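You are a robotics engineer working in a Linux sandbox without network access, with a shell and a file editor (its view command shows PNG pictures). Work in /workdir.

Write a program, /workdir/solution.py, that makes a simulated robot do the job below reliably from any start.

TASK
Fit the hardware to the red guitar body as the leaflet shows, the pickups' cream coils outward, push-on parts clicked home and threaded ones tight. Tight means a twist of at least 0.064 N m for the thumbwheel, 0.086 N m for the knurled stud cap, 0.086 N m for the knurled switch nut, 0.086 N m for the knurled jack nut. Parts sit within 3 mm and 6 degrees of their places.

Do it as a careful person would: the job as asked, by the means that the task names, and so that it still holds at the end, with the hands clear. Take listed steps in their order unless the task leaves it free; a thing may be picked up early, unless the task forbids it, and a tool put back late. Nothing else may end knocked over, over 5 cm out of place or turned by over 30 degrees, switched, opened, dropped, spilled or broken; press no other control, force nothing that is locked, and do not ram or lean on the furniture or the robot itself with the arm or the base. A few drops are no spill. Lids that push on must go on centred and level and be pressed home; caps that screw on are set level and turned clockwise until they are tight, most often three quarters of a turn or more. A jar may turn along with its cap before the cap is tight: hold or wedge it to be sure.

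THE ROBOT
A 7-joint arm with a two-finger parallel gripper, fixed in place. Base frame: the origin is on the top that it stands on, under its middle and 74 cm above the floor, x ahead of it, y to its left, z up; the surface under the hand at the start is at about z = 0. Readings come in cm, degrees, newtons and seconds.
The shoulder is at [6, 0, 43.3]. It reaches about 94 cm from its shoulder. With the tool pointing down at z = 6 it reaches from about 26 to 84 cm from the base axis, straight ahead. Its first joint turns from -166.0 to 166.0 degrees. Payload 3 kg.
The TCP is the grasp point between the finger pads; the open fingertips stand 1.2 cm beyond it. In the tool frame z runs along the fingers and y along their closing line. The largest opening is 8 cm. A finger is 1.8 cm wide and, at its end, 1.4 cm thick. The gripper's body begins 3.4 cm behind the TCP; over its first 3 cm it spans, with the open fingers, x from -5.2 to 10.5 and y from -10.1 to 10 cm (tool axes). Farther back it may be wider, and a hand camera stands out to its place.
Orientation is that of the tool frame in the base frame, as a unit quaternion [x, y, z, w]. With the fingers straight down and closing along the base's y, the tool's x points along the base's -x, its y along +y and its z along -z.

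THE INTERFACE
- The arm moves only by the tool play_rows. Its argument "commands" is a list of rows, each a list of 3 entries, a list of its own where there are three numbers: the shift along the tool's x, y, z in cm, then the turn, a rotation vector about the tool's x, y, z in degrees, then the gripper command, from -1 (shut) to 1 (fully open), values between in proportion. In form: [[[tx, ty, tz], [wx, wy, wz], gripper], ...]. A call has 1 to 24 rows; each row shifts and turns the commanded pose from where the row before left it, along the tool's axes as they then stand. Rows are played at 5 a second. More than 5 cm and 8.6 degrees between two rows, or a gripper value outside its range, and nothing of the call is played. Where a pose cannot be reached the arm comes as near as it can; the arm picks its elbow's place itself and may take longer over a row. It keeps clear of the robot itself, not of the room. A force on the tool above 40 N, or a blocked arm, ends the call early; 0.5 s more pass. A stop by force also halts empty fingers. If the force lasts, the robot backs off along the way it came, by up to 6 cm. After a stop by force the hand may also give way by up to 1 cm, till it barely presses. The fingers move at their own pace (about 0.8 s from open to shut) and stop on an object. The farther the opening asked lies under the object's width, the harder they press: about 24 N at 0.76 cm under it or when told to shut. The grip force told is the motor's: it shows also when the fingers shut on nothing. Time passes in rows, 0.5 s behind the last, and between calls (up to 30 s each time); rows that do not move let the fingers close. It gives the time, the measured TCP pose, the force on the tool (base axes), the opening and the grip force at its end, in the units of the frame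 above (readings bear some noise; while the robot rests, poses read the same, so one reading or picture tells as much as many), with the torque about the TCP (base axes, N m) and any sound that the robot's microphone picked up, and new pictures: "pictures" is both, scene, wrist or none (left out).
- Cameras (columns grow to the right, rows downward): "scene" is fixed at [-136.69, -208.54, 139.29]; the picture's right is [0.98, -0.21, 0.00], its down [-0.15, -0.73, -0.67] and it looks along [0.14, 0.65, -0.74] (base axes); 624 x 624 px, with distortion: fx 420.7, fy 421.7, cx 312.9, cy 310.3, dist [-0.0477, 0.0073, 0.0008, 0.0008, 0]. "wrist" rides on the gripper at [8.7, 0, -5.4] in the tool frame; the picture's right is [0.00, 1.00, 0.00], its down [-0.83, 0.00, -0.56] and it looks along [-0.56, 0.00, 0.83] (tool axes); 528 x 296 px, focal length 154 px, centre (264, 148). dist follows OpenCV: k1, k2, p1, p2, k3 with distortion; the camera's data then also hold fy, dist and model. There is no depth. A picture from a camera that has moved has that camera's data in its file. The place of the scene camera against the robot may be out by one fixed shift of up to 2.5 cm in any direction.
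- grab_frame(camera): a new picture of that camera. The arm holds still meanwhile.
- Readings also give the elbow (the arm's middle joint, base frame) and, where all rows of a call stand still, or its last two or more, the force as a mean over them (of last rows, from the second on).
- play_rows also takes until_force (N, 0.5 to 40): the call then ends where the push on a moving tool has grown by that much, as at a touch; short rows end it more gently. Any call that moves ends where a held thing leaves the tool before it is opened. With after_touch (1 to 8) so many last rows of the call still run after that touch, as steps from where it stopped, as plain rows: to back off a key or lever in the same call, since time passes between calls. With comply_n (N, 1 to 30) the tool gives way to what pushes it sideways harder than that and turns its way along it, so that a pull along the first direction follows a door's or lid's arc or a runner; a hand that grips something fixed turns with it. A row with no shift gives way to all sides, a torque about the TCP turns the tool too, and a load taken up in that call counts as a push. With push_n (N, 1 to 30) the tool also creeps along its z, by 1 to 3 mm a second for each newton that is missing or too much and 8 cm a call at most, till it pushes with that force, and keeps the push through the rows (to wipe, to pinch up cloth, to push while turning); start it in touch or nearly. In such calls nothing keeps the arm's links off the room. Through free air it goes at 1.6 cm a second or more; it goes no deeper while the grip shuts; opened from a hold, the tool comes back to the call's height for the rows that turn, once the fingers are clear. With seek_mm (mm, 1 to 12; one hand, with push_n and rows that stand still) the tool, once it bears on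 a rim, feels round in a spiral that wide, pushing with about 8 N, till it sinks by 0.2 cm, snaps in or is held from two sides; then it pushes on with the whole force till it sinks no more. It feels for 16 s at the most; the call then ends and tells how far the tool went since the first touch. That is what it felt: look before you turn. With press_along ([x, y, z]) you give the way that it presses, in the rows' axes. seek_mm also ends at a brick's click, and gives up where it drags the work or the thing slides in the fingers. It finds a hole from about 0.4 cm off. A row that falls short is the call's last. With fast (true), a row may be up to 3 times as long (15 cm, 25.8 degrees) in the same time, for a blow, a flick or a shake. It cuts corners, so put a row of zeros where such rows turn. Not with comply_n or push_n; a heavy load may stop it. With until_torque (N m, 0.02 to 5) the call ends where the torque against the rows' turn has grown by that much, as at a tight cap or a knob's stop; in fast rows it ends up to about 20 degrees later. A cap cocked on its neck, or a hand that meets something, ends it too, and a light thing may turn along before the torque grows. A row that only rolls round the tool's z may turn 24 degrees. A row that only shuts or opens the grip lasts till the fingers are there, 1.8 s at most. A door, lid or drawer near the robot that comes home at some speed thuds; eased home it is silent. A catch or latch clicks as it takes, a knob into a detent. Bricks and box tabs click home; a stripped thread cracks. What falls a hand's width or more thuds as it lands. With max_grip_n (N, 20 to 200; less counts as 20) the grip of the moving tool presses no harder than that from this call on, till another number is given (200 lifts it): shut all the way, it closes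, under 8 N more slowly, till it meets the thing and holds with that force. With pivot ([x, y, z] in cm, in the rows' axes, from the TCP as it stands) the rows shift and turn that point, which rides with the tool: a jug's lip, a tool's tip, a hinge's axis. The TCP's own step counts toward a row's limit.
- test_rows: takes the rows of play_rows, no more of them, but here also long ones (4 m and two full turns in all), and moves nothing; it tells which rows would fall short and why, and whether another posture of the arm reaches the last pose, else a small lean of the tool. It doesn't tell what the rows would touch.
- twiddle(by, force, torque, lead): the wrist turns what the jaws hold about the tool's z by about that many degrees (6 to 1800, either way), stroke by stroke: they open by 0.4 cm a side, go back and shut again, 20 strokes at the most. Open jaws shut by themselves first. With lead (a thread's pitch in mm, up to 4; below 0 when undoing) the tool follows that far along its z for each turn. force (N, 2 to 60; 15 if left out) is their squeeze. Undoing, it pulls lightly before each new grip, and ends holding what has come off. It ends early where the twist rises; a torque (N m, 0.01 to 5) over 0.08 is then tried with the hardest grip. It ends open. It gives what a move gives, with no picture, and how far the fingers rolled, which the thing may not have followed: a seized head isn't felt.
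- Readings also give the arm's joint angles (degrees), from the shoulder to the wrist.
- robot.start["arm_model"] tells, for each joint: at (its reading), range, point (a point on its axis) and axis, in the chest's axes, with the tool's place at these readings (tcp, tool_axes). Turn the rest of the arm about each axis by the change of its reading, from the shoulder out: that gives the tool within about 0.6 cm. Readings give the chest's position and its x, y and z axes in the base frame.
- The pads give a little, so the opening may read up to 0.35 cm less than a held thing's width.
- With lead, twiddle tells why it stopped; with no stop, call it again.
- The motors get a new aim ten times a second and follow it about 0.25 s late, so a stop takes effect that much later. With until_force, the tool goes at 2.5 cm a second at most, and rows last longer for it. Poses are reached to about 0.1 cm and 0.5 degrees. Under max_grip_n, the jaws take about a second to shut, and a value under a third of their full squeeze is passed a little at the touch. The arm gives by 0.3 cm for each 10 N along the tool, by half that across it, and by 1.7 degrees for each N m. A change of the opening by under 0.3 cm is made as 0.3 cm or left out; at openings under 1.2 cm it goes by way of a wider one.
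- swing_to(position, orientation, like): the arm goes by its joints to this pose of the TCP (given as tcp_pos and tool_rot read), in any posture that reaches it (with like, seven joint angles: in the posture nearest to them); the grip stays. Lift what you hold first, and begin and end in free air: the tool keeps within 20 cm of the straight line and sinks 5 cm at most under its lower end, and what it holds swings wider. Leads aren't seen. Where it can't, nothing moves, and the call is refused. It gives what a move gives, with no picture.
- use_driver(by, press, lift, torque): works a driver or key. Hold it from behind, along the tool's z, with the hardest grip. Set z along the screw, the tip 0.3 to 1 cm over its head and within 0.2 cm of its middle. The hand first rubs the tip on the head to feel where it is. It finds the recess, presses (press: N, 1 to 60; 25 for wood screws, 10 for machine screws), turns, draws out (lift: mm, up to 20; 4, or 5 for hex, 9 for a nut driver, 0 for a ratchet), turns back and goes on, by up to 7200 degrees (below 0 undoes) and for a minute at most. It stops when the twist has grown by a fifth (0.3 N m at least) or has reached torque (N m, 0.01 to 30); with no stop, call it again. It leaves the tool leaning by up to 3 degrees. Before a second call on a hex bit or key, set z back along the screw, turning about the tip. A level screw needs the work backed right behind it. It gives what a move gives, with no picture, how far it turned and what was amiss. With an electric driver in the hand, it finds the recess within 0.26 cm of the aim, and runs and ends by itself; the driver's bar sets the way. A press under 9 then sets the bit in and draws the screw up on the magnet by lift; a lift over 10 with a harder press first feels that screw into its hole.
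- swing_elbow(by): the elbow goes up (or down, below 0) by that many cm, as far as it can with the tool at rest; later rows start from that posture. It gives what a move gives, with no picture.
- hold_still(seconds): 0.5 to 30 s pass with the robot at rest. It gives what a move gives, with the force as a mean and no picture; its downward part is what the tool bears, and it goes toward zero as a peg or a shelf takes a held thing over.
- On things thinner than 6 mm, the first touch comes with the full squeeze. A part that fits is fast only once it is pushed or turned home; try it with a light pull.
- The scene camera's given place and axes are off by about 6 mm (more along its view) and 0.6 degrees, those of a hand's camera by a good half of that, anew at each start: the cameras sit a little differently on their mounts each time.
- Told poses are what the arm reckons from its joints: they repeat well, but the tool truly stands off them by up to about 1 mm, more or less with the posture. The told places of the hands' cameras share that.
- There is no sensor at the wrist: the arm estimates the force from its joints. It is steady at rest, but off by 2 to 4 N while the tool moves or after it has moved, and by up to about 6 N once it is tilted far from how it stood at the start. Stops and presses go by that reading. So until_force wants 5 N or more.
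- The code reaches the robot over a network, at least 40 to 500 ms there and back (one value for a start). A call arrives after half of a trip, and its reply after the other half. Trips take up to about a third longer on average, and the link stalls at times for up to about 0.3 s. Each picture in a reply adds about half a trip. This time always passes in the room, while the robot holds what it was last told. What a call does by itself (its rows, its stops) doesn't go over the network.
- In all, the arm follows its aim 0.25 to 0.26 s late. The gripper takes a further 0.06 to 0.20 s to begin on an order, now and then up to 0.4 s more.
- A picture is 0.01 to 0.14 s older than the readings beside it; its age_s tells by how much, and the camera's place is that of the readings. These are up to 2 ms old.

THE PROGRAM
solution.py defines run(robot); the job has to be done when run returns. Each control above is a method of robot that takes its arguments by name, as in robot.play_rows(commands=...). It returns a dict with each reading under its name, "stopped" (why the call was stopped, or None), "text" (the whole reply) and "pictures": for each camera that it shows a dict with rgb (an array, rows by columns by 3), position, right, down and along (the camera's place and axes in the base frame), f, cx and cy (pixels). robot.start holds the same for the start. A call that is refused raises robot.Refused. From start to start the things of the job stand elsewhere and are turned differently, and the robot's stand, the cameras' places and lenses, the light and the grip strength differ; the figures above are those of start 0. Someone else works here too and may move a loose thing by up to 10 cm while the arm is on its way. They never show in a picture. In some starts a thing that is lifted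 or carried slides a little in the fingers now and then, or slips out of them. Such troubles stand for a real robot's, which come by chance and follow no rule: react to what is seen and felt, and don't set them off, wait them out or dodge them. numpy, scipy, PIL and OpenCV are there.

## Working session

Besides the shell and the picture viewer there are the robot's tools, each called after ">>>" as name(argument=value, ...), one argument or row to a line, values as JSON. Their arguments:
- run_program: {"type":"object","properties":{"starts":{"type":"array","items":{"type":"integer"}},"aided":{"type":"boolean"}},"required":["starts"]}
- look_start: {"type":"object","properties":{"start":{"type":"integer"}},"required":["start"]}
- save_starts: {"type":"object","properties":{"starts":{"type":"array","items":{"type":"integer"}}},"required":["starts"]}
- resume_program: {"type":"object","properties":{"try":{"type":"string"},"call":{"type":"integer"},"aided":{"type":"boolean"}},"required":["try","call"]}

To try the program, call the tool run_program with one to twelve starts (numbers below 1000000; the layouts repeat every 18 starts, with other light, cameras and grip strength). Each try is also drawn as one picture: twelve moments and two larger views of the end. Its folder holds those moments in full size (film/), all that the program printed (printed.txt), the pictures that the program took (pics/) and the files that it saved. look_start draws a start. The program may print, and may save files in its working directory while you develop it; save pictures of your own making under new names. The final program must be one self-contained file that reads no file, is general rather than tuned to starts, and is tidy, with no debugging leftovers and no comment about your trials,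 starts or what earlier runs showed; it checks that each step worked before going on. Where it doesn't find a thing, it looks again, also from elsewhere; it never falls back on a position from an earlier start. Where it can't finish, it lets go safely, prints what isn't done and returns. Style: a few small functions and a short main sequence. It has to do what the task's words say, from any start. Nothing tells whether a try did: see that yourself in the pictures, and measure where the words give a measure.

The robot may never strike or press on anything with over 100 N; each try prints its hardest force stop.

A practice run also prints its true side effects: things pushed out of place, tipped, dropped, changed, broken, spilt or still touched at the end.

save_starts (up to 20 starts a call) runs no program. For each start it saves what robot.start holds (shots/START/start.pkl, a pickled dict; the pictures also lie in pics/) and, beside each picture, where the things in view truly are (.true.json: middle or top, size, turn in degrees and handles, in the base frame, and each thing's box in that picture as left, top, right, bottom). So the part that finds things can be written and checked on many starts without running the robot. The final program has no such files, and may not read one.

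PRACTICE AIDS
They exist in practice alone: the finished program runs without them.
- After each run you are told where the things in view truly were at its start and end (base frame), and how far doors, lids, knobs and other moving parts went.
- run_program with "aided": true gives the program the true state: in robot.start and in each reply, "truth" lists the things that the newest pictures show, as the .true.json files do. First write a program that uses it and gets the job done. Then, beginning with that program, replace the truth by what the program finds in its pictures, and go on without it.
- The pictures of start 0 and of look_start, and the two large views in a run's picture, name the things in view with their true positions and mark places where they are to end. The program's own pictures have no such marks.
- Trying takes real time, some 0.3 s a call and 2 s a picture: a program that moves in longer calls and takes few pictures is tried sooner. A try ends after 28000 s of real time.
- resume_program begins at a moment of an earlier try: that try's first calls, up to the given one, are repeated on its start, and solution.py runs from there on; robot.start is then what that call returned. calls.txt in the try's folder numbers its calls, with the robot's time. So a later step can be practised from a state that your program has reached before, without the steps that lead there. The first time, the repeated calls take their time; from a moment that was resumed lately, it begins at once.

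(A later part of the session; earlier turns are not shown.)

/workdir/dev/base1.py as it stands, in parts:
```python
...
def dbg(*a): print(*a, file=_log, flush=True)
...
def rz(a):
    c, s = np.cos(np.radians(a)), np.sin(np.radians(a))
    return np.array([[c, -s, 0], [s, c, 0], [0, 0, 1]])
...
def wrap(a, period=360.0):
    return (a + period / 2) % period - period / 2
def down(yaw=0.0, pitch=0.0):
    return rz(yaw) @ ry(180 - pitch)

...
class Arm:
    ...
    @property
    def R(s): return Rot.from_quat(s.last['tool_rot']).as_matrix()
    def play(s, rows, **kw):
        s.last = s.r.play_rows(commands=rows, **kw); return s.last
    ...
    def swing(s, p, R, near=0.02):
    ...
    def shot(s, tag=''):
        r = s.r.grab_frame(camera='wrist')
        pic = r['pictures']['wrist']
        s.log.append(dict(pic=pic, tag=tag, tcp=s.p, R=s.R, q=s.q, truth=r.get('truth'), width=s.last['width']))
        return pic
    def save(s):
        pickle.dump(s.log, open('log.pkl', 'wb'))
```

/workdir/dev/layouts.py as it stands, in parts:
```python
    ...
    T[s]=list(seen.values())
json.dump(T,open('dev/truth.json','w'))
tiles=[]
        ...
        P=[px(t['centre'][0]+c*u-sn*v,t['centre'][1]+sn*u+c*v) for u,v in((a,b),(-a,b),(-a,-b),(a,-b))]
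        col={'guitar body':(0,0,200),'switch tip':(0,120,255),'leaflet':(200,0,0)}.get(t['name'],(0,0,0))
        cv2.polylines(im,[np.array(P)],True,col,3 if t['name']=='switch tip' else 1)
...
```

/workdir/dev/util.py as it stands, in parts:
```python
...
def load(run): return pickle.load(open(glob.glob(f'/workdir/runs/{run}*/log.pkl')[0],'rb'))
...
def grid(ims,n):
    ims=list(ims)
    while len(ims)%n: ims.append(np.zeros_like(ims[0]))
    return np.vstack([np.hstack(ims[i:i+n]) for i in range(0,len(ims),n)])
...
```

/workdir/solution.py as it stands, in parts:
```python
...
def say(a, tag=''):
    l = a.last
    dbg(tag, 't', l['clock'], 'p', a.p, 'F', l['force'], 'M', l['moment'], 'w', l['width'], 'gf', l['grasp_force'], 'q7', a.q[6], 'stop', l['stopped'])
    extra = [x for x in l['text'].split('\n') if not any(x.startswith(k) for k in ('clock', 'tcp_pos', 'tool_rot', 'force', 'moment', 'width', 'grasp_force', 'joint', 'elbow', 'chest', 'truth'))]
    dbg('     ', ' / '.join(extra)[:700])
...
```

View /workdir/pics/a.png

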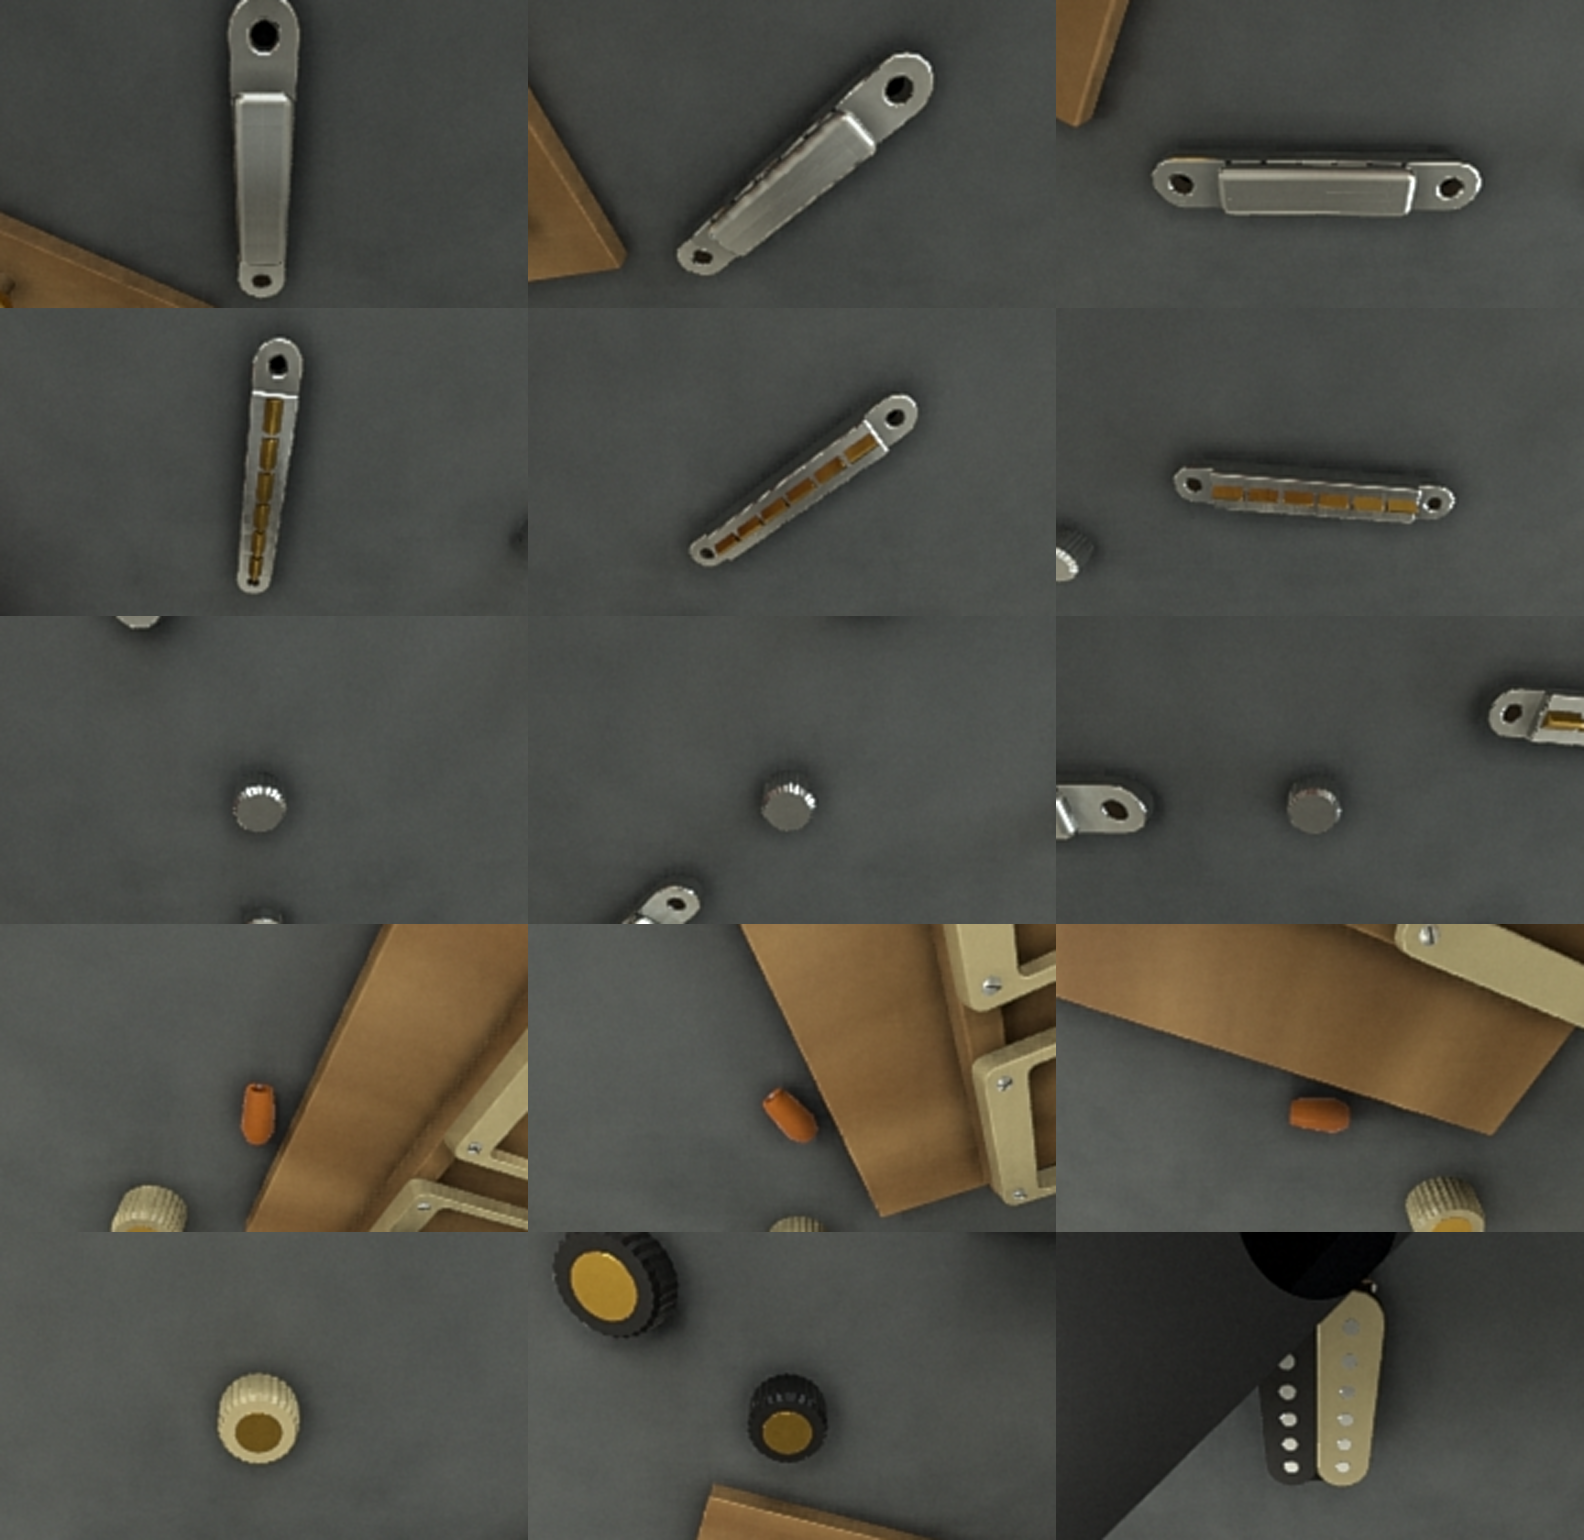

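View /workdir/pics/b.png

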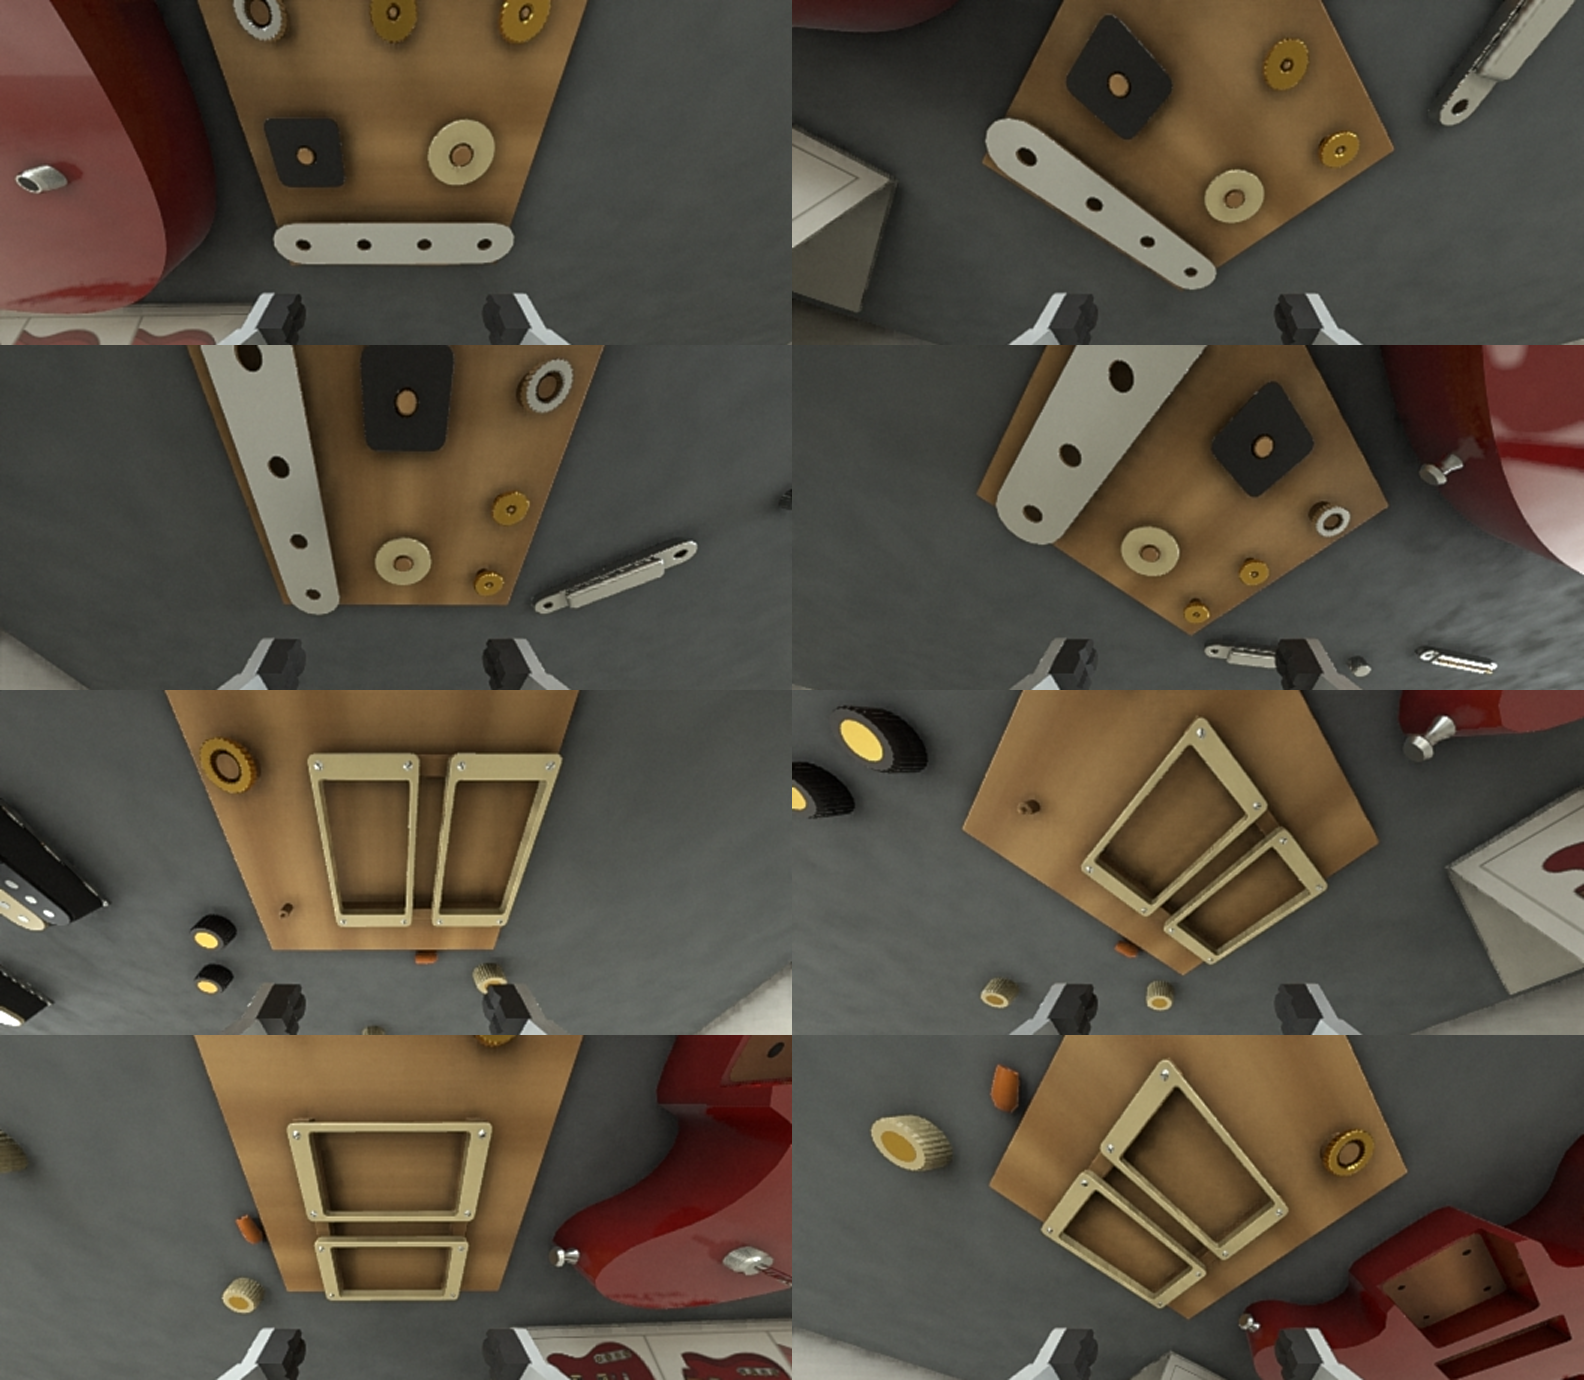

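```bash
cd /workdir; cat > dev/base2.py <<'E'

import json
BODY = (39.18, -5.556, -133.05); TOP = 4.2
def B(x, y, z=0): return rz(BODY[2]) @ [x, y, 0] + [BODY[0], BODY[1], TOP + z]
def az(p): return np.degrees(np.arctan2(p[1], p[0] - 6))
SKIP = ('clock', 'tcp_pos', 'tool_rot', 'force', 'moment', 'width', 'grasp_force', 'joint', 'elbow', 'chest', 'truth', 'mean', 'stopped in')
class Arm2(Arm):
    def __init__(s, robot):
        super().__init__(robot)
        if 'tcp_pos' not in s.last: s.last = robot.hold_still(seconds=.5)
        s.cp, s.cR = s.p, s.R
    def say(s, tag=''):
        l = s.last
        ex = [x for x in l['text'].split('\n') if not x.startswith(SKIP)]
        dbg(f"{tag:8s} t{l['clock']}", s.p, 'cmd', s.cp, 'F', l['force'], 'w', l['width'], 'gf', l['grasp_force'], (l['stopped'] or '')[:70], ' / '.join(ex)[:300])
    def sync(s): s.cp, s.cR = s.p, s.R
    def move(s, p, R=None, step=4.5, **kw):
        p = np.array(p, float); p0, R0 = s.cp, s.cR
        if R is None: R = R0
        w = Rot.from_matrix(R0.T @ R).as_rotvec()
        n = int(max(1, np.ceil(np.linalg.norm(p - p0) / step), np.ceil(np.degrees(np.linalg.norm(w)) / 8)))
        rows = [[((R0 @ Rot.from_rotvec(w * i / n).as_matrix()).T @ (p - p0) / n).tolist(), np.degrees(w / n).tolist(), s.g] for i in range(n)]
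        s.cp, s.cR = p, R
        for i in range(0, n, 24):
            s.play(rows[i:i + 24], **kw)
            if s.last['stopped']:
                if 'measured one' in s.last['stopped']: s.sync()
                else: d = (p - p0) / max(1e-9, np.linalg.norm(p - p0)); s.cp = p0 + d * ((s.p - p0) @ d)
                break
        return s.last['stopped']
    def by(s, dz, **kw): return s.move(s.cp + [0, 0, dz], **kw)
    def hop(s, p, R, z=14):
        if s.p[2] < z - 1 and np.hypot(s.p[0]-6,s.p[1])>24: s.move([*s.cp[:2], z])
        elif s.p[2] < 9: s.move([*s.cp[:2], 10])
        assert s.swing([p[0], p[1], max(z, p[2])], R)
        s.cp, s.cR = np.array([p[0], p[1], max(z, p[2])]), R
        s.move(p, R); s.say('hop')
    def grip(s, w, **kw):
        s.g = float(np.clip(w / 4 - 1, -1, 1)); s.play([[[0, 0, 0], [0, 0, 0], s.g]] * 2, **kw); s.say(f'grip{w}')
    def touch(s, dz, f=6):
        r = s.by(dz, step=.15, until_force=f); s.say('touch'); return r
    def push(s, n, rows=5, **kw):
        s.play([[[0, 0, 0], [0, 0, 0], s.g]] * rows, push_n=n, **kw); s.say(f'push{n}'); s.sync()
    def tw(s, **k):
        s.last = s.r.twiddle(**k); s.sync(); s.g = s.last['width'] / 4 - 1; s.say('twiddle')
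    def look(s, name):
        s.shot(name); T = [t for t in s.log[-1]['truth'] if t['name'] == name]
        if not T: dbg('   not in view', name); return
        t = min(T, key=lambda t: np.linalg.norm(np.array(t['centre']) - s.p))
        dbg('   ', name, t['centre'], t['yaw'], t['tilt'], t['foot_top_z'], 'body', rz(-BODY[2]) @ (t['centre'] - B(0, 0)), round(wrap(t['yaw'] - BODY[2])))
        return t
    def pick(s, name, p, yaw, w, R=None):
        R = down(yaw) if R is None else R
        s.g = w / 4 - 1; s.hop(np.array(p) + [0, 0, 3], R); s.move(p, step=1, until_force=10); s.say('at'); s.grip(0); s.by(3); s.say('lifted'); s.look(name)
    def put(s, name, p, yaw, depth):
        s.hop(np.array(p), down(yaw)); s.look(name); s.touch(-depth); s.look(name)
E
cat dev/base1.py dev/base2.py > solution.py; cat >> solution.py <<'E'
def run(robot):
    a = Arm2(robot); Y = BODY[2]
    try:
        a.pick('tailpiece', [59.6, 27.0, 1.3], -11, 3.5)
        a.put('tailpiece', B(-10.51, 0, 1.92 + 1.3 + .5), Y + 90, 2.3)
        a.push(8, 5, seek_mm=3); a.look('tailpiece')
        a.grip(3); a.by(3); a.look('tailpiece')
        a.grip(0); a.touch(-3); a.push(15); a.by(2); a.look('tailpiece')
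        a.pick('knurled stud cap', [49.5, 28.7, 1.75], 20, 3.2)
        a.put('knurled stud cap', B(-10.51, -4.1, 1.92 + 1.75 + .5), Y + 90, 2.3)
        a.push(5)
        a.tw(by=720, force=60, torque=.12, lead=1.0); a.look('knurled stud cap')
    finally:
        a.save()
E
```

```text
(no output)
```

>>> run_program(
  starts=[14],
  aided=true,
)

```text
start 14: the program ran to its end; ended at 103 s after 38 calls; force stops 0; side effects: none; picture: runs/014_start14/film.png
truly, at the start (base frame, cm): guitar body middle [39.1, -5.6, 3.2], turned -133.0 degrees; pickup middle [6.1, -18.3, 1.2], turned 144.0 degrees; pickup middle [-10.9, -16.3, 1.2], turned -44.0 degrees; tailpiece middle [59.6, 27.0, 0.7], turned 169.0 degrees; saddle bridge middle [40.3, 27.9, 0.7], turned -15.0 degrees; control plate middle [70.0, 8.5, 1.8], turned -135.0 degrees; switch disc middle [68.2, 15.2, 1.8], turned -135.0 degrees; jack plate middle [62.6, 9.5, 1.8], turned -135.0 degrees; pickup ring middle [21.1, -32.7, 2.1], turned -47.0 degrees; pickup ring middle [25.1, -37.0, 2.1], turned -47.0 degrees; knurled stud cap middle [49.5, 28.7, 0.6], turned -33.0 degrees; knurled stud cap middle [43.7, 37.3, 0.6], turned 21.0 degrees; knurled jack nut middle [58.3, 13.1, 2.0], turned -135.0 degrees; parts board middle [66.1, 12.4, 1.1], turned -135.0 degrees
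truly, at the end (base frame, cm): guitar body middle [39.1, -5.6, 3.2], turned -133.0 degrees; pickup middle [6.1, -18.3, 1.2], turned 144.0 degrees; pickup middle [-10.9, -16.3, 1.2], turned -44.0 degrees; tailpiece middle [46.4, 2.1, 5.3], turned 137.0 degrees; control plate middle [70.0, 8.5, 1.8], turned -135.0 degrees; switch disc middle [68.2, 15.2, 1.8], turned -135.0 degrees; jack plate middle [62.6, 9.5, 1.8], turned -135.0 degrees; pickup ring middle [21.1, -32.7, 2.1], turned -47.0 degrees; pickup ring middle [25.1, -37.0, 2.1], turned -47.0 degrees; thumbwheel middle [65.4, 20.1, 1.9], turned -135.0 degrees; knurled stud cap middle [43.4, 4.9, 6.1], turned -98.0 degrees; thumbwheel middle [61.9, 16.6, 1.9], turned -135.0 degrees; knurled jack nut middle [58.3, 13.1, 2.0], turned -135.0 degrees; parts board middle [66.1, 12.4, 1.1], turned -135.0 degrees; leaflet middle [59.9, -27.3, 13.3], turned -134.0 degrees; parts board middle [21.4, -33.0, 1.1], turned -137.0 degrees
```

```bash
cd /workdir; cat > dev/show.sh <<'E'
#!/bin/bash
# show.sh RUN : dbg + crops
cd /workdir; d=$(ls -d runs/$1* | head -1); grep -v ^swing $d/dbg.txt; cd dev; python -c "
from util import *
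L=load('$1')
save('a',grid([cv2.resize(l['pic']['rgb'][100:270,144:384],None,fx=1.6,fy=1.6,interpolation=cv2.INTER_CUBIC) for l in L[-16:]],4))"
E
chmod +x dev/show.sh; dev/show.sh 014
```

```text
hop      t3.0 [59.7  27.01  4.33] cmd [59.6 27.   4.3] F [-2.6, -1.1, -1.6] w 3.47 gf 0.1  
at       t4.8 [59.59 26.99  1.26] cmd [59.6 27.   1.3] F [-0.8, -1.6, -0.9] w 3.47 gf 0.1  
grip0    t6.3 [59.58 26.99  1.27] cmd [59.6 27.   1.3] F [-1.1, -1.6, -0.9] w 1.67 gf 31.5  
lifted   t7.1 [59.53 26.95  4.31] cmd [59.6 27.   4.3] F [-2.9, -1.0, -2.3] w 1.67 gf 31.8  
    tailpiece [59.6, 27.0, 3.8] 169.0 0 [3.1, 4.5] body [-37.73  -7.3   -0.4 ] -58
hop      t11.7 [46.38  2.11  7.96] cmd [46.35  2.12  7.92] F [-0.3, -1.2, -3.3] w 1.67 gf 32.5  
    tailpiece [46.4, 2.1, 7.4] 137.0 0 [6.7, 8.1] body [-10.52   0.05   3.2 ] -90
touch    t16.0 [46.4   2.11  5.88] cmd [46.35  2.12  5.88] F [-1.1, -1.5, -1.3] w 1.67 gf 32.0 stopped in row 16: the force on the tool changed by as much as was ask 
    tailpiece [46.4, 2.1, 5.3] 137.0 0 [4.6, 6.0] body [-10.52   0.05   1.1 ] -90
push8    t21.9 [46.32  2.04  5.88] cmd [46.35  2.12  5.88] F [-1.1, -0.8, -1.9] w 1.67 gf 31.7 stopped in row 5: it sank and bears again, or is held from two sides;  the tool went since the first touch: [-0.09, -0.08, 0.0]
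    tailpiece [46.3, 2.0, 5.3] 137.0 0 [4.6, 6.0] body [-10.38   0.04   1.1 ] -90
grip3    t23.3 [46.33  2.05  5.88] cmd [46.32  2.04  5.88] F [-1.2, -0.8, -1.5] w 2.98 gf 0.1  
    tailpiece [46.3, 2.1, 5.3] 137.0 0 [4.6, 6.0] body [-10.46  -0.02   1.1 ] -90
grip0    t25.8 [46.27  2.07  8.86] cmd [46.32  2.04  8.88] F [-0.3, -1.4, -3.1] w 0.0 gf 25.3  
touch    t29.1 [46.3   2.04  7.19] cmd [46.32  2.04  7.19] F [-1.3, -0.5, -1.7] w 0.0 gf 25.1 stopped in row 13: the force on the tool changed by as much as was ask 
push15   t30.8 [46.3   2.05  7.18] cmd [46.32  2.04  7.19] F [-6.1, -0.7, 15.2] w 0.0 gf 25.2  
    tailpiece [46.3, 2.1, 5.3] 137.0 0 [4.6, 6.0] body [-10.46  -0.02   1.1 ] -90
hop      t37.4 [49.49 28.73  4.75] cmd [49.5  28.7   4.75] F [-1.0, -2.2, -0.8] w 3.2 gf 0.0  
at       t39.2 [49.48 28.71  1.73] cmd [49.5  28.7   1.75] F [-1.6, -1.3, -1.7] w 3.2 gf 0.1  
grip0    t40.6 [49.46 28.7   1.73] cmd [49.5  28.7   1.75] F [-1.6, -1.2, -1.5] w 1.46 gf 32.0  
lifted   t41.5 [49.46 28.74  4.77] cmd [49.5  28.7   4.75] F [-2.1, -0.9, -1.6] w 1.46 gf 31.7  
    knurled stud cap [49.5, 28.8, 3.7] -34.0 1 [3.0, 4.3] body [-32.15 -15.91  -0.5 ] 99
hop      t46.5 [43.37  5.02  8.37] cmd [43.36  4.92  8.37] F [-3.1, -1.6, -1.9] w 1.46 gf 32.6  
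    knurled stud cap [43.4, 5.0, 7.3] -96.0 1 [6.6, 7.9] body [-10.59  -4.12   3.1 ] 37
touch    t48.8 [43.33  4.95  7.68] cmd [43.36  4.92  7.68] F [-3.0, -1.8, -1.5] w 1.46 gf 31.4 stopped in row 7: the force on the tool changed by as much as was aske 
    knurled stud cap [43.4, 4.9, 6.5] -96.0 1 [5.9, 7.2] body [-10.52  -4.05   2.3 ] 37
push5    t50.6 [43.29  4.95  7.48] cmd [43.36  4.92  7.68] F [-7.1, -1.7, 5.6] w 1.46 gf 31.9  
twiddle  t103.0 [43.33  4.93  7.22] cmd [43.33  4.93  7.22] F [-1.8, -0.2, -1.4] w 2.47 gf 0.1  fingers rolled: 720.0 / strokes: 6
    knurled stud cap [43.4, 4.9, 6.1] -98.0 0 [5.5, 6.7] body [-10.52  -4.05   1.9 ] 35
```

View /workdir/pics/a.png

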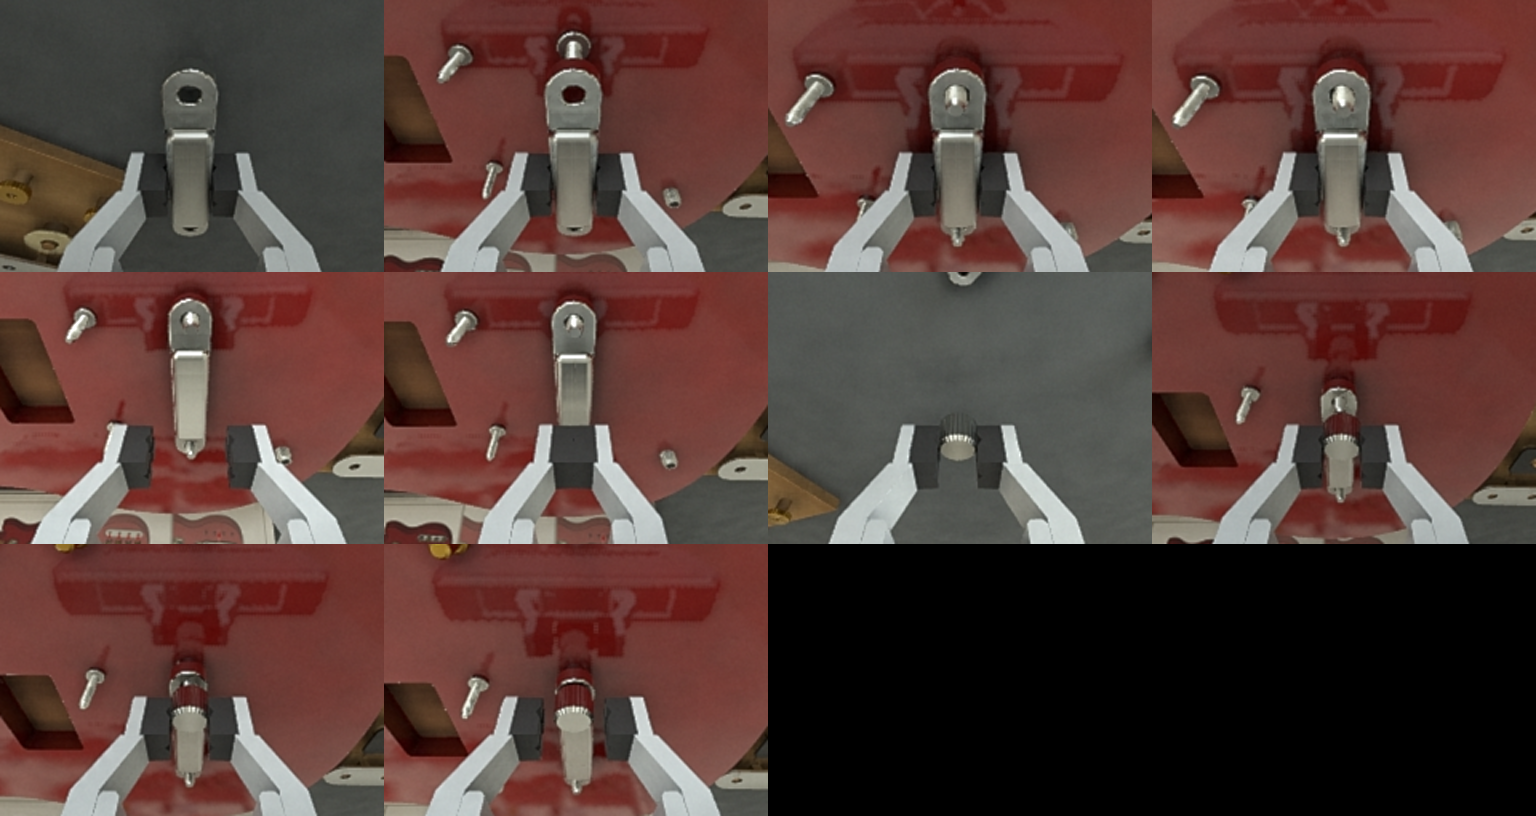

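```bash
cd /workdir; cat dev/base1.py dev/base2.py > solution.py; cat >> solution.py <<'E'
def run(robot):
    a = Arm2(robot); Y = BODY[2]; a.g = -.4
    try:
        a.by(.06)
        for i in range(4):
            a.tw(by=360, force=60, torque=.11, lead=0.01); a.look('knurled stud cap')
            if a.last['stopped']: break
        for t in (.11, .13, .15, .17):
            a.tw(by=40, force=60, torque=t, lead=0.01); a.look('knurled stud cap')
        a.by(3); a.grip(0); a.touch(-3); a.by(2)
        a.pick('saddle bridge', [40.3, 27.9, 1.3], -15, 3.0)
        a.put('saddle bridge', B(-5.91, 0, 2.0 + 1.3 + .5), Y + 90, 2.6)
        a.grip(2.2); a.by(3); a.look('saddle bridge')
        a.grip(0); a.touch(-3); a.push(15); a.by(2); a.look('saddle bridge')
    finally:
        a.save()
E
```

```text
(no output)
```

>>> resume_program(
  try="014_start14",
  call=37,
  aided=true,
)

```text
start 14: the program ran to its end; ended at 239 s after 38 calls; force stops 0; side effects: none; picture: runs/015_start14/film.png
truly, at the start (base frame, cm): guitar body middle [39.1, -5.6, 3.2], turned -133.0 degrees; pickup middle [6.1, -18.3, 1.2], turned 144.0 degrees; pickup middle [-10.9, -16.3, 1.2], turned -44.0 degrees; tailpiece middle [59.6, 27.0, 0.7], turned 169.0 degrees; saddle bridge middle [40.3, 27.9, 0.7], turned -15.0 degrees; control plate middle [70.0, 8.5, 1.8], turned -135.0 degrees; switch disc middle [68.2, 15.2, 1.8], turned -135.0 degrees; jack plate middle [62.6, 9.5, 1.8], turned -135.0 degrees; pickup ring middle [21.1, -32.7, 2.1], turned -47.0 degrees; pickup ring middle [25.1, -37.0, 2.1], turned -47.0 degrees; knurled stud cap middle [49.5, 28.7, 0.6], turned -33.0 degrees; knurled stud cap middle [43.7, 37.3, 0.6], turned 21.0 degrees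; knurled jack nut middle [58.3, 13.1, 2.0], turned -135.0 degrees; parts board middle [66.1, 12.4, 1.1], turned -135.0 degrees
truly, at the end (base frame, cm): guitar body middle [39.1, -5.6, 3.2], turned -133.0 degrees; pickup middle [6.1, -18.3, 1.2], turned 144.0 degrees; pickup middle [-10.9, -16.3, 1.2], turned -44.0 degrees; tailpiece middle [46.3, 2.2, 5.3], turned 137.0 degrees; saddle bridge middle [43.2, -1.2, 5.2], turned -43.0 degrees; control plate middle [70.0, 8.5, 1.8], turned -135.0 degrees; switch disc middle [68.2, 15.2, 1.8], turned -135.0 degrees; jack plate middle [62.6, 9.5, 1.8], turned -135.0 degrees; pickup ring middle [21.1, -32.7, 2.1], turned -47.0 degrees; pickup ring middle [25.1, -37.0, 2.1], turned -47.0 degrees; knurled stud cap middle [43.3, 4.9, 6.0], turned -117.0 degrees; thumbwheel middle [61.9, 16.6, 1.9], turned -135.0 degrees; knurled jack nut middle [58.3, 13.1, 2.0], turned -135.0 degrees; parts board middle [66.1, 12.4, 1.1], turned -135.0 degrees; leaflet middle [59.9, -27.3, 13.3], turned -134.0 degrees; parts board middle [21.4, -33.0, 1.1], turned -137.0 degrees
```

```bash
cd /workdir; dev/show.sh 015
```

```text
twiddle  t133.4 [43.37  4.9   7.2 ] cmd [43.37  4.9   7.2 ] F [-1.4, -0.4, -1.6] w 2.47 gf 0.1  fingers rolled: 360.0 / strokes: 4
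    knurled stud cap [43.3, 4.9, 6.0] -98.0 0 [5.4, 6.6] body [-10.45  -4.13   1.8 ] 35
twiddle  t146.1 [43.37  4.89  7.19] cmd [43.37  4.89  7.19] F [-2.2, -0.2, -2.2] w 2.47 gf 0.1 the twist at the wrist rose to the torque asked for fingers rolled: 2.0 / strokes: 2 / stopped: the twist at the wrist rose to the torque asked for
    knurled stud cap [43.3, 4.9, 6.0] -112.0 0 [5.4, 6.6] body [-10.45  -4.13   1.8 ] 21
twiddle  t158.8 [43.37  4.89  7.21] cmd [43.37  4.89  7.21] F [-1.1, 0.8, -1.7] w 2.47 gf 0.0 the twist at the wrist rose to the torque asked for fingers rolled: 1.0 / strokes: 2 / stopped: the twist at the wrist rose to the torque asked for
    knurled stud cap [43.3, 4.9, 6.0] -113.0 0 [5.4, 6.6] body [-10.45  -4.13   1.8 ] 20
twiddle  t171.2 [43.39  4.85  7.21] cmd [43.39  4.85  7.21] F [-0.2, 0.3, -2.8] w 2.47 gf 0.0 the twist at the wrist rose to the torque asked for fingers rolled: 2.0 / strokes: 2 / stopped: the twist at the wrist rose to the torque asked for
    knurled stud cap [43.3, 4.9, 6.0] -115.0 0 [5.4, 6.6] body [-10.45  -4.13   1.8 ] 18
twiddle  t186.9 [43.3   4.85  7.23] cmd [43.3   4.85  7.23] F [-0.6, -0.1, -2.4] w 2.47 gf 0.0  fingers rolled: 40.0 / strokes: 2
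    knurled stud cap [43.3, 4.9, 6.0] -116.0 0 [5.4, 6.6] body [-10.45  -4.13   1.8 ] 17
twiddle  t202.7 [43.28  4.9   7.26] cmd [43.28  4.9   7.26] F [-0.7, -0.5, -0.6] w 2.47 gf 0.0  fingers rolled: 40.0 / strokes: 2
    knurled stud cap [43.3, 4.9, 6.0] -117.0 0 [5.4, 6.6] body [-10.45  -4.13   1.8 ] 16
grip0    t205.9 [43.29  4.78 10.24] cmd [43.28  4.9  10.26] F [-1.0, -0.6, -2.3] w 0.0 gf 25.2  
touch    t210.2 [43.26  4.84  7.86] cmd [43.28  4.9   7.86] F [-3.2, -1.1, 0.0] w 0.0 gf 24.8 stopped in row 18: the force on the tool changed by as much as was ask 
hop      t215.5 [40.31 27.92  4.32] cmd [40.3 27.9  4.3] F [-2.5, -1.2, -1.6] w 2.99 gf 0.0  
at       t217.4 [40.29 27.9   1.32] cmd [40.3 27.9  1.3] F [-0.7, -1.7, -1.4] w 2.99 gf 0.2  
grip0    t218.8 [40.28 27.9   1.32] cmd [40.3 27.9  1.3] F [-0.9, -1.8, -1.2] w 1.16 gf 32.2  
lifted   t219.7 [40.26 27.85  4.26] cmd [40.3 27.9  4.3] F [-0.9, -1.1, -3.2] w 1.16 gf 31.7  
    saddle bridge [40.3, 27.9, 3.6] -15.0 0 [2.9, 4.3] body [-25.21 -22.02  -0.6 ] 118
hop      t224.4 [43.27 -1.27  8.04] cmd [43.21 -1.24  8.  ] F [-0.7, -0.1, -0.6] w 1.16 gf 31.7  
    saddle bridge [43.3, -1.3, 7.4] -43.0 0 [6.7, 8.0] body [-5.92  0.11  3.2 ] 90
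touch    t228.9 [43.2  -1.23  5.83] cmd [43.21 -1.24  5.83] F [-2.3, -0.3, 0.6] w 1.16 gf 31.9 stopped in row 18: the force on the tool changed by as much as was ask 
    saddle bridge [43.2, -1.2, 5.2] -43.0 0 [4.5, 5.8] body [-5.93 -0.04  1.  ] 90
grip2.2  t230.4 [43.2  -1.23  5.83] cmd [43.21 -1.24  5.83] F [-0.8, -0.7, -1.6] w 2.14 gf 0.1  
    saddle bridge [43.2, -1.2, 5.2] -43.0 0 [4.5, 5.8] body [-5.93 -0.04  1.  ] 90
grip0    t232.9 [43.2  -1.21  8.78] cmd [43.21 -1.24  8.83] F [0.1, -0.5, -1.8] w 0.0 gf 25.5  
touch    t236.4 [43.22 -1.21  7.  ] cmd [43.21 -1.24  7.  ] F [-1.3, -2.2, -0.4] w 0.0 gf 24.7 stopped in row 14: the force on the tool changed by as much as was ask 
push15   t238.1 [43.23 -1.2   6.99] cmd [43.21 -1.24  7.  ] F [-5.3, -2.0, 14.2] w 0.0 gf 25.1  
    saddle bridge [43.2, -1.2, 5.2] -43.0 0 [4.5, 5.8] body [-5.93 -0.04  1.  ] 90
```

>>> save_starts(
  starts=[18,19,20,21,22,23,24,25,26,27,28,29,30,31,32,33,34,35,36,37],
)

```text
shots/18: start.pkl, pics/000_scene.true.json, pics/000_wrist.true.json
shots/19: start.pkl, pics/000_scene.true.json, pics/000_wrist.true.json
shots/20: start.pkl, pics/000_scene.true.json, pics/000_wrist.true.json
shots/21: start.pkl, pics/000_scene.true.json, pics/000_wrist.true.json
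shots/22: start.pkl, pics/000_scene.true.json, pics/000_wrist.true.json
shots/23: start.pkl, pics/000_scene.true.json, pics/000_wrist.true.json
shots/24: start.pkl, pics/000_scene.true.json, pics/000_wrist.true.json
shots/25: start.pkl, pics/000_scene.true.json, pics/000_wrist.true.json
shots/26: start.pkl, pics/000_scene.true.json, pics/000_wrist.true.json
shots/27: start.pkl, pics/000_scene.true.json, pics/000_wrist.true.json
shots/28: start.pkl, pics/000_scene.true.json, pics/000_wrist.true.json
shots/29: start.pkl, pics/000_scene.true.json, pics/000_wrist.true.json
shots/30: start.pkl, pics/000_scene.true.json, pics/000_wrist.true.json
shots/31: start.pkl, pics/000_scene.true.json, pics/000_wrist.true.json
shots/32: start.pkl, pics/000_scene.true.json, pics/000_wrist.true.json
shots/33: start.pkl, pics/000_scene.true.json, pics/000_wrist.true.json
shots/34: start.pkl, pics/000_scene.true.json, pics/000_wrist.true.json
shots/35: start.pkl, pics/000_scene.true.json, pics/000_wrist.true.json
shots/36: start.pkl, pics/000_scene.true.json, pics/000_wrist.true.json
shots/37: start.pkl, pics/000_scene.true.json, pics/000_wrist.true.json
```

```bash
cd /workdir/dev; python -c "
from util import *
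ims=[cv2.resize(pickle.load(open(f'../shots/{s}/start.pkl','rb'))['pictures']['wrist']['rgb'],None,fx=.5,fy=.5,interpolation=cv2.INTER_AREA) for s in range(2,38)]
save('a',grid(ims,6))
print([round(pickle.load(open(f'../shots/{s}/start.pkl','rb'))['pictures']['wrist']['f'],1) for s in range(18,38)])
"; python -c "
import cv2;im=cv2.imread('/workdir/runs/015_start14/film.png');print(im.shape)"; ls /workdir/runs/015_start14/film
```

```text
[154.4, 154.4, 154.4, 154.4, 154.4, 154.4, 154.4, 154.4, 154.4, 154.4, 154.4, 154.4, 154.4, 154.4, 154.4, 154.4, 154.4, 154.4, 154.4, 154.4]
(1000, 1280, 3)
00_0s.png
01_12s.png
02_22s.png
03_35s.png
04_41s.png
05_103s.png
06_133s.png
07_159s.png
08_171s.png
09_203s.png
10_214s.png
11_239s.png
```

View /workdir/pics/a.png

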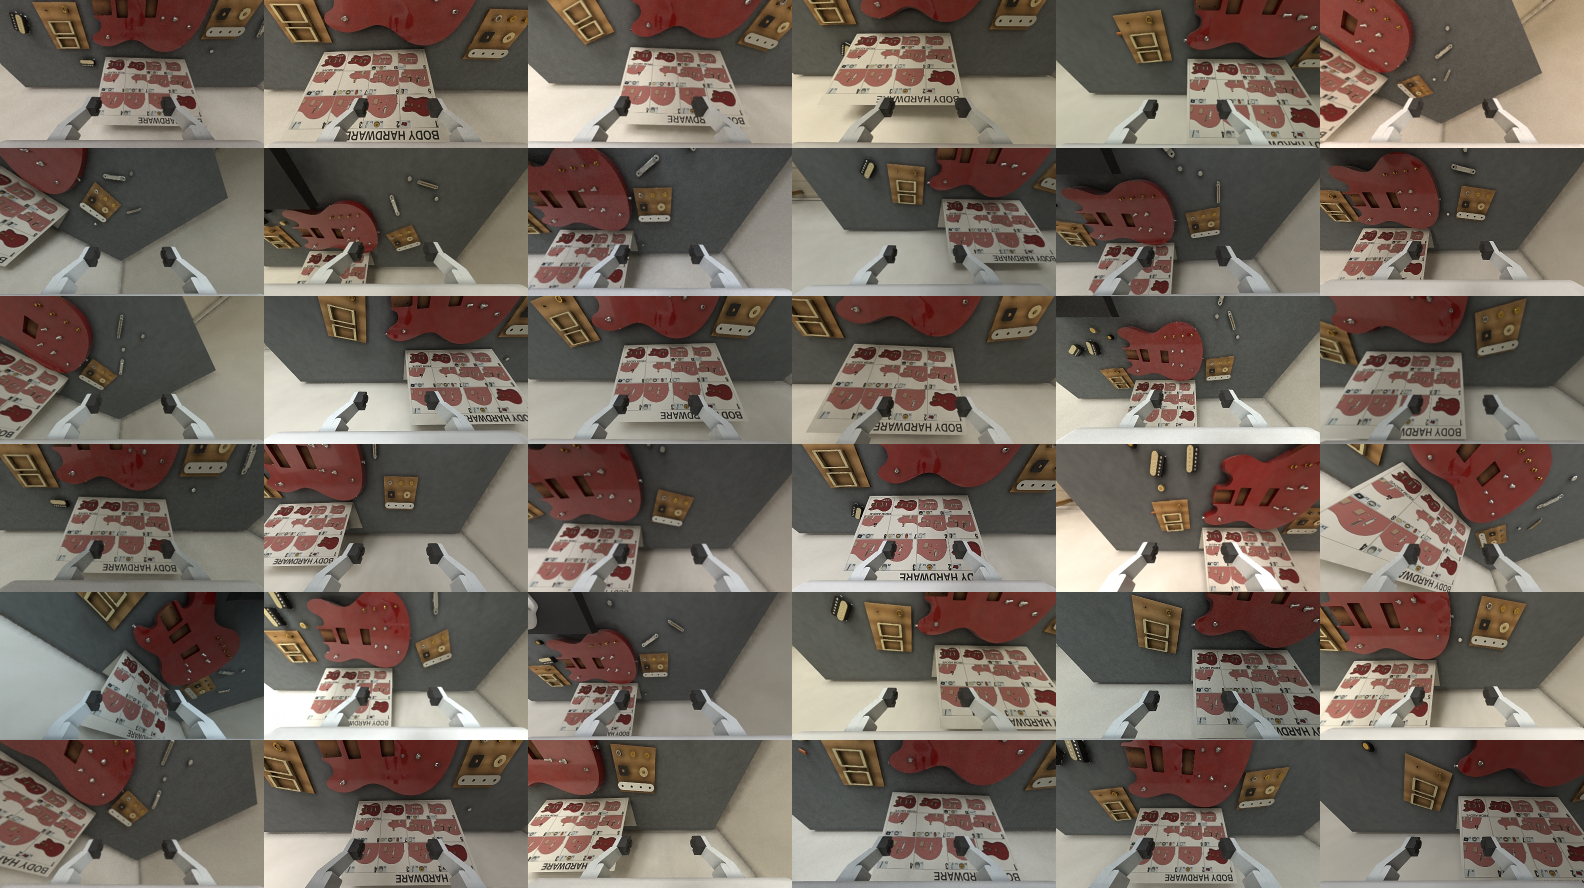

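```bash
cd /workdir/dev; cat > lay.py <<'E'
from fit import *
T=json.load(open('truth.json'))
for s in range(18,38):
    t=json.load(open(f'../shots/{s}/pics/000_scene.true.json'));t=t if isinstance(t,list) else t.get('things',t)
    b=[x for x in t if x['name']=='guitar body'];b0=[x for x in T[str(s%18)] if x['name']=='guitar body'][0]
    k=[x['centre'][:2] for x in t if x['name'] in('switch tip','tailpiece')];k0=[x['centre'][:2] for x in T[str(s%18)] if x['name'] in('switch tip','tailpiece')]
    print(s,b and (b[0]['centre'][:2],b[0]['yaw']),b0['centre'][:2],b0['yaw'],k,k0)
ims=[]
for s in range(18):
    im=np.full((400,262,3),255,'u1');k=2.6
    px=lambda P:((np.array(P)[...,:2]*[1,-1]+[20,77])*k*8).astype('i4')
    cv2.polylines(im,[px([[-19.5,-13.1],[14.65,-13.1],[14.65,21.7],[-19.5,21.7]])],True,(0,0,0),1,cv2.LINE_AA,3)
    for t in T[str(s)]:
        c=np.array(t['centre']);h=np.array(t['size'])/2
        P=np.array([[1,1,0],[1,-1,0],[-1,-1,0],[-1,1,0]])*h@rz(t['yaw']).T+c
        col={'guitar body':(220,0,0),'leaflet':(150,150,150),'parts board':(160,110,40),'switch tip':(255,100,0),'pickup':(0,0,200),'knurled stud cap':(200,0,200)}.get(t['name'],(0,130,0))
        cv2.polylines(im,[px(P)],True,col,2 if t['name']=='switch tip' else 1,cv2.LINE_AA,3)
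    cv2.putText(im,str(s),(4,18),0,.6,(0,0,0));im[:,-1]=0;im[-1]=0;ims.append(im)
save('a',grid(ims,6))
E
python lay.py
```

```text
18 ([32.0, 33.2], -95.0) [32.0, 33.2] -95.0 [[6.0, 60.5]] [[43.1, 0.3], [6.0, 60.5]]
19 ([30.1, 12.7], -91.0) [30.1, 12.7] -91.0 [] [[11.4, -36.4], [20.7, 49.7]]
20 ([30.7, 10.5], -90.0) [30.7, 10.5] -90.0 [[36.8, 60.8]] [[36.8, 60.8], [24.9, -31.9]]
21 ([29.8, -0.1], -93.0) [29.8, -0.1] -93.0 [] [[19.4, -45.6], [3.1, 30.0]]
22 ([30.1, 7.3], -85.0) [30.1, 7.3] -85.0 [] [[13.1, -38.7], [-2.1, 31.3]]
23 ([30.1, 2.3], -87.0) [30.1, 2.3] -87.0 [] [[13.2, -47.6], [25.7, 32.9]]
24 ([32.3, -8.4], -91.0) [32.3, -8.4] -91.0 [] [[41.2, -54.5], [24.6, 27.7]]
25 ([37.7, -7.5], -135.0) [37.7, -7.5] -135.0 [[49.9, 26.0]] [[49.9, 26.0], [17.9, -21.1]]
26 ([30.2, -15.2], -137.0) [30.2, -15.2] -137.0 [[45.5, 15.0]] [[45.5, 15.0], [0.9, -52.0]]
27 ([31.0, 18.4], -92.0) [31.0, 18.4] -92.0 [[17.6, 49.0]] [[17.6, 49.0], [20.9, -28.2]]
28 ([31.0, 11.0], -90.0) [31.0, 11.0] -90.0 [[19.9, 40.9]] [[19.9, 40.9], [9.8, -35.4]]
29 ([33.2, 15.8], -91.0) [33.2, 15.8] -91.0 [[12.5, 56.4]] [[12.5, 56.4], [12.2, -20.9]]
30 ([32.4, 12.6], -94.0) [32.4, 12.6] -94.0 [] [[6.8, 32.7], [14.7, -26.8]]
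31 ([31.2, 11.9], -90.0) [31.2, 11.9] -90.0 [] [[19.8, 44.2], [32.9, -30.9]]
32 ([39.1, -5.6], -133.0) [39.1, -5.6] -133.0 [[59.6, 27.0]] [[59.6, 27.0], [17.0, -41.7]]
33 ([32.7, 9.7], -87.0) [32.7, 9.7] -87.0 [] [[25.8, -14.9], [22.8, 40.2]]
34 ([31.0, -9.0], -90.0) [31.0, -9.0] -90.0 [] [[14.3, -47.2], [24.7, 41.1]]
35 ([29.6, 21.2], -93.0) [29.6, 21.2] -93.0 [[20.9, 68.6], [36.6, -29.8]] [[20.9, 68.6], [36.6, -29.9]]
36 ([32.0, 33.2], -95.0) [32.0, 33.2] -95.0 [[6.0, 60.5]] [[43.1, 0.3], [6.0, 60.5]]
37 ([30.1, 12.7], -91.0) [30.1, 12.7] -91.0 [] [[11.4, -36.4], [20.7, 49.7]]
```

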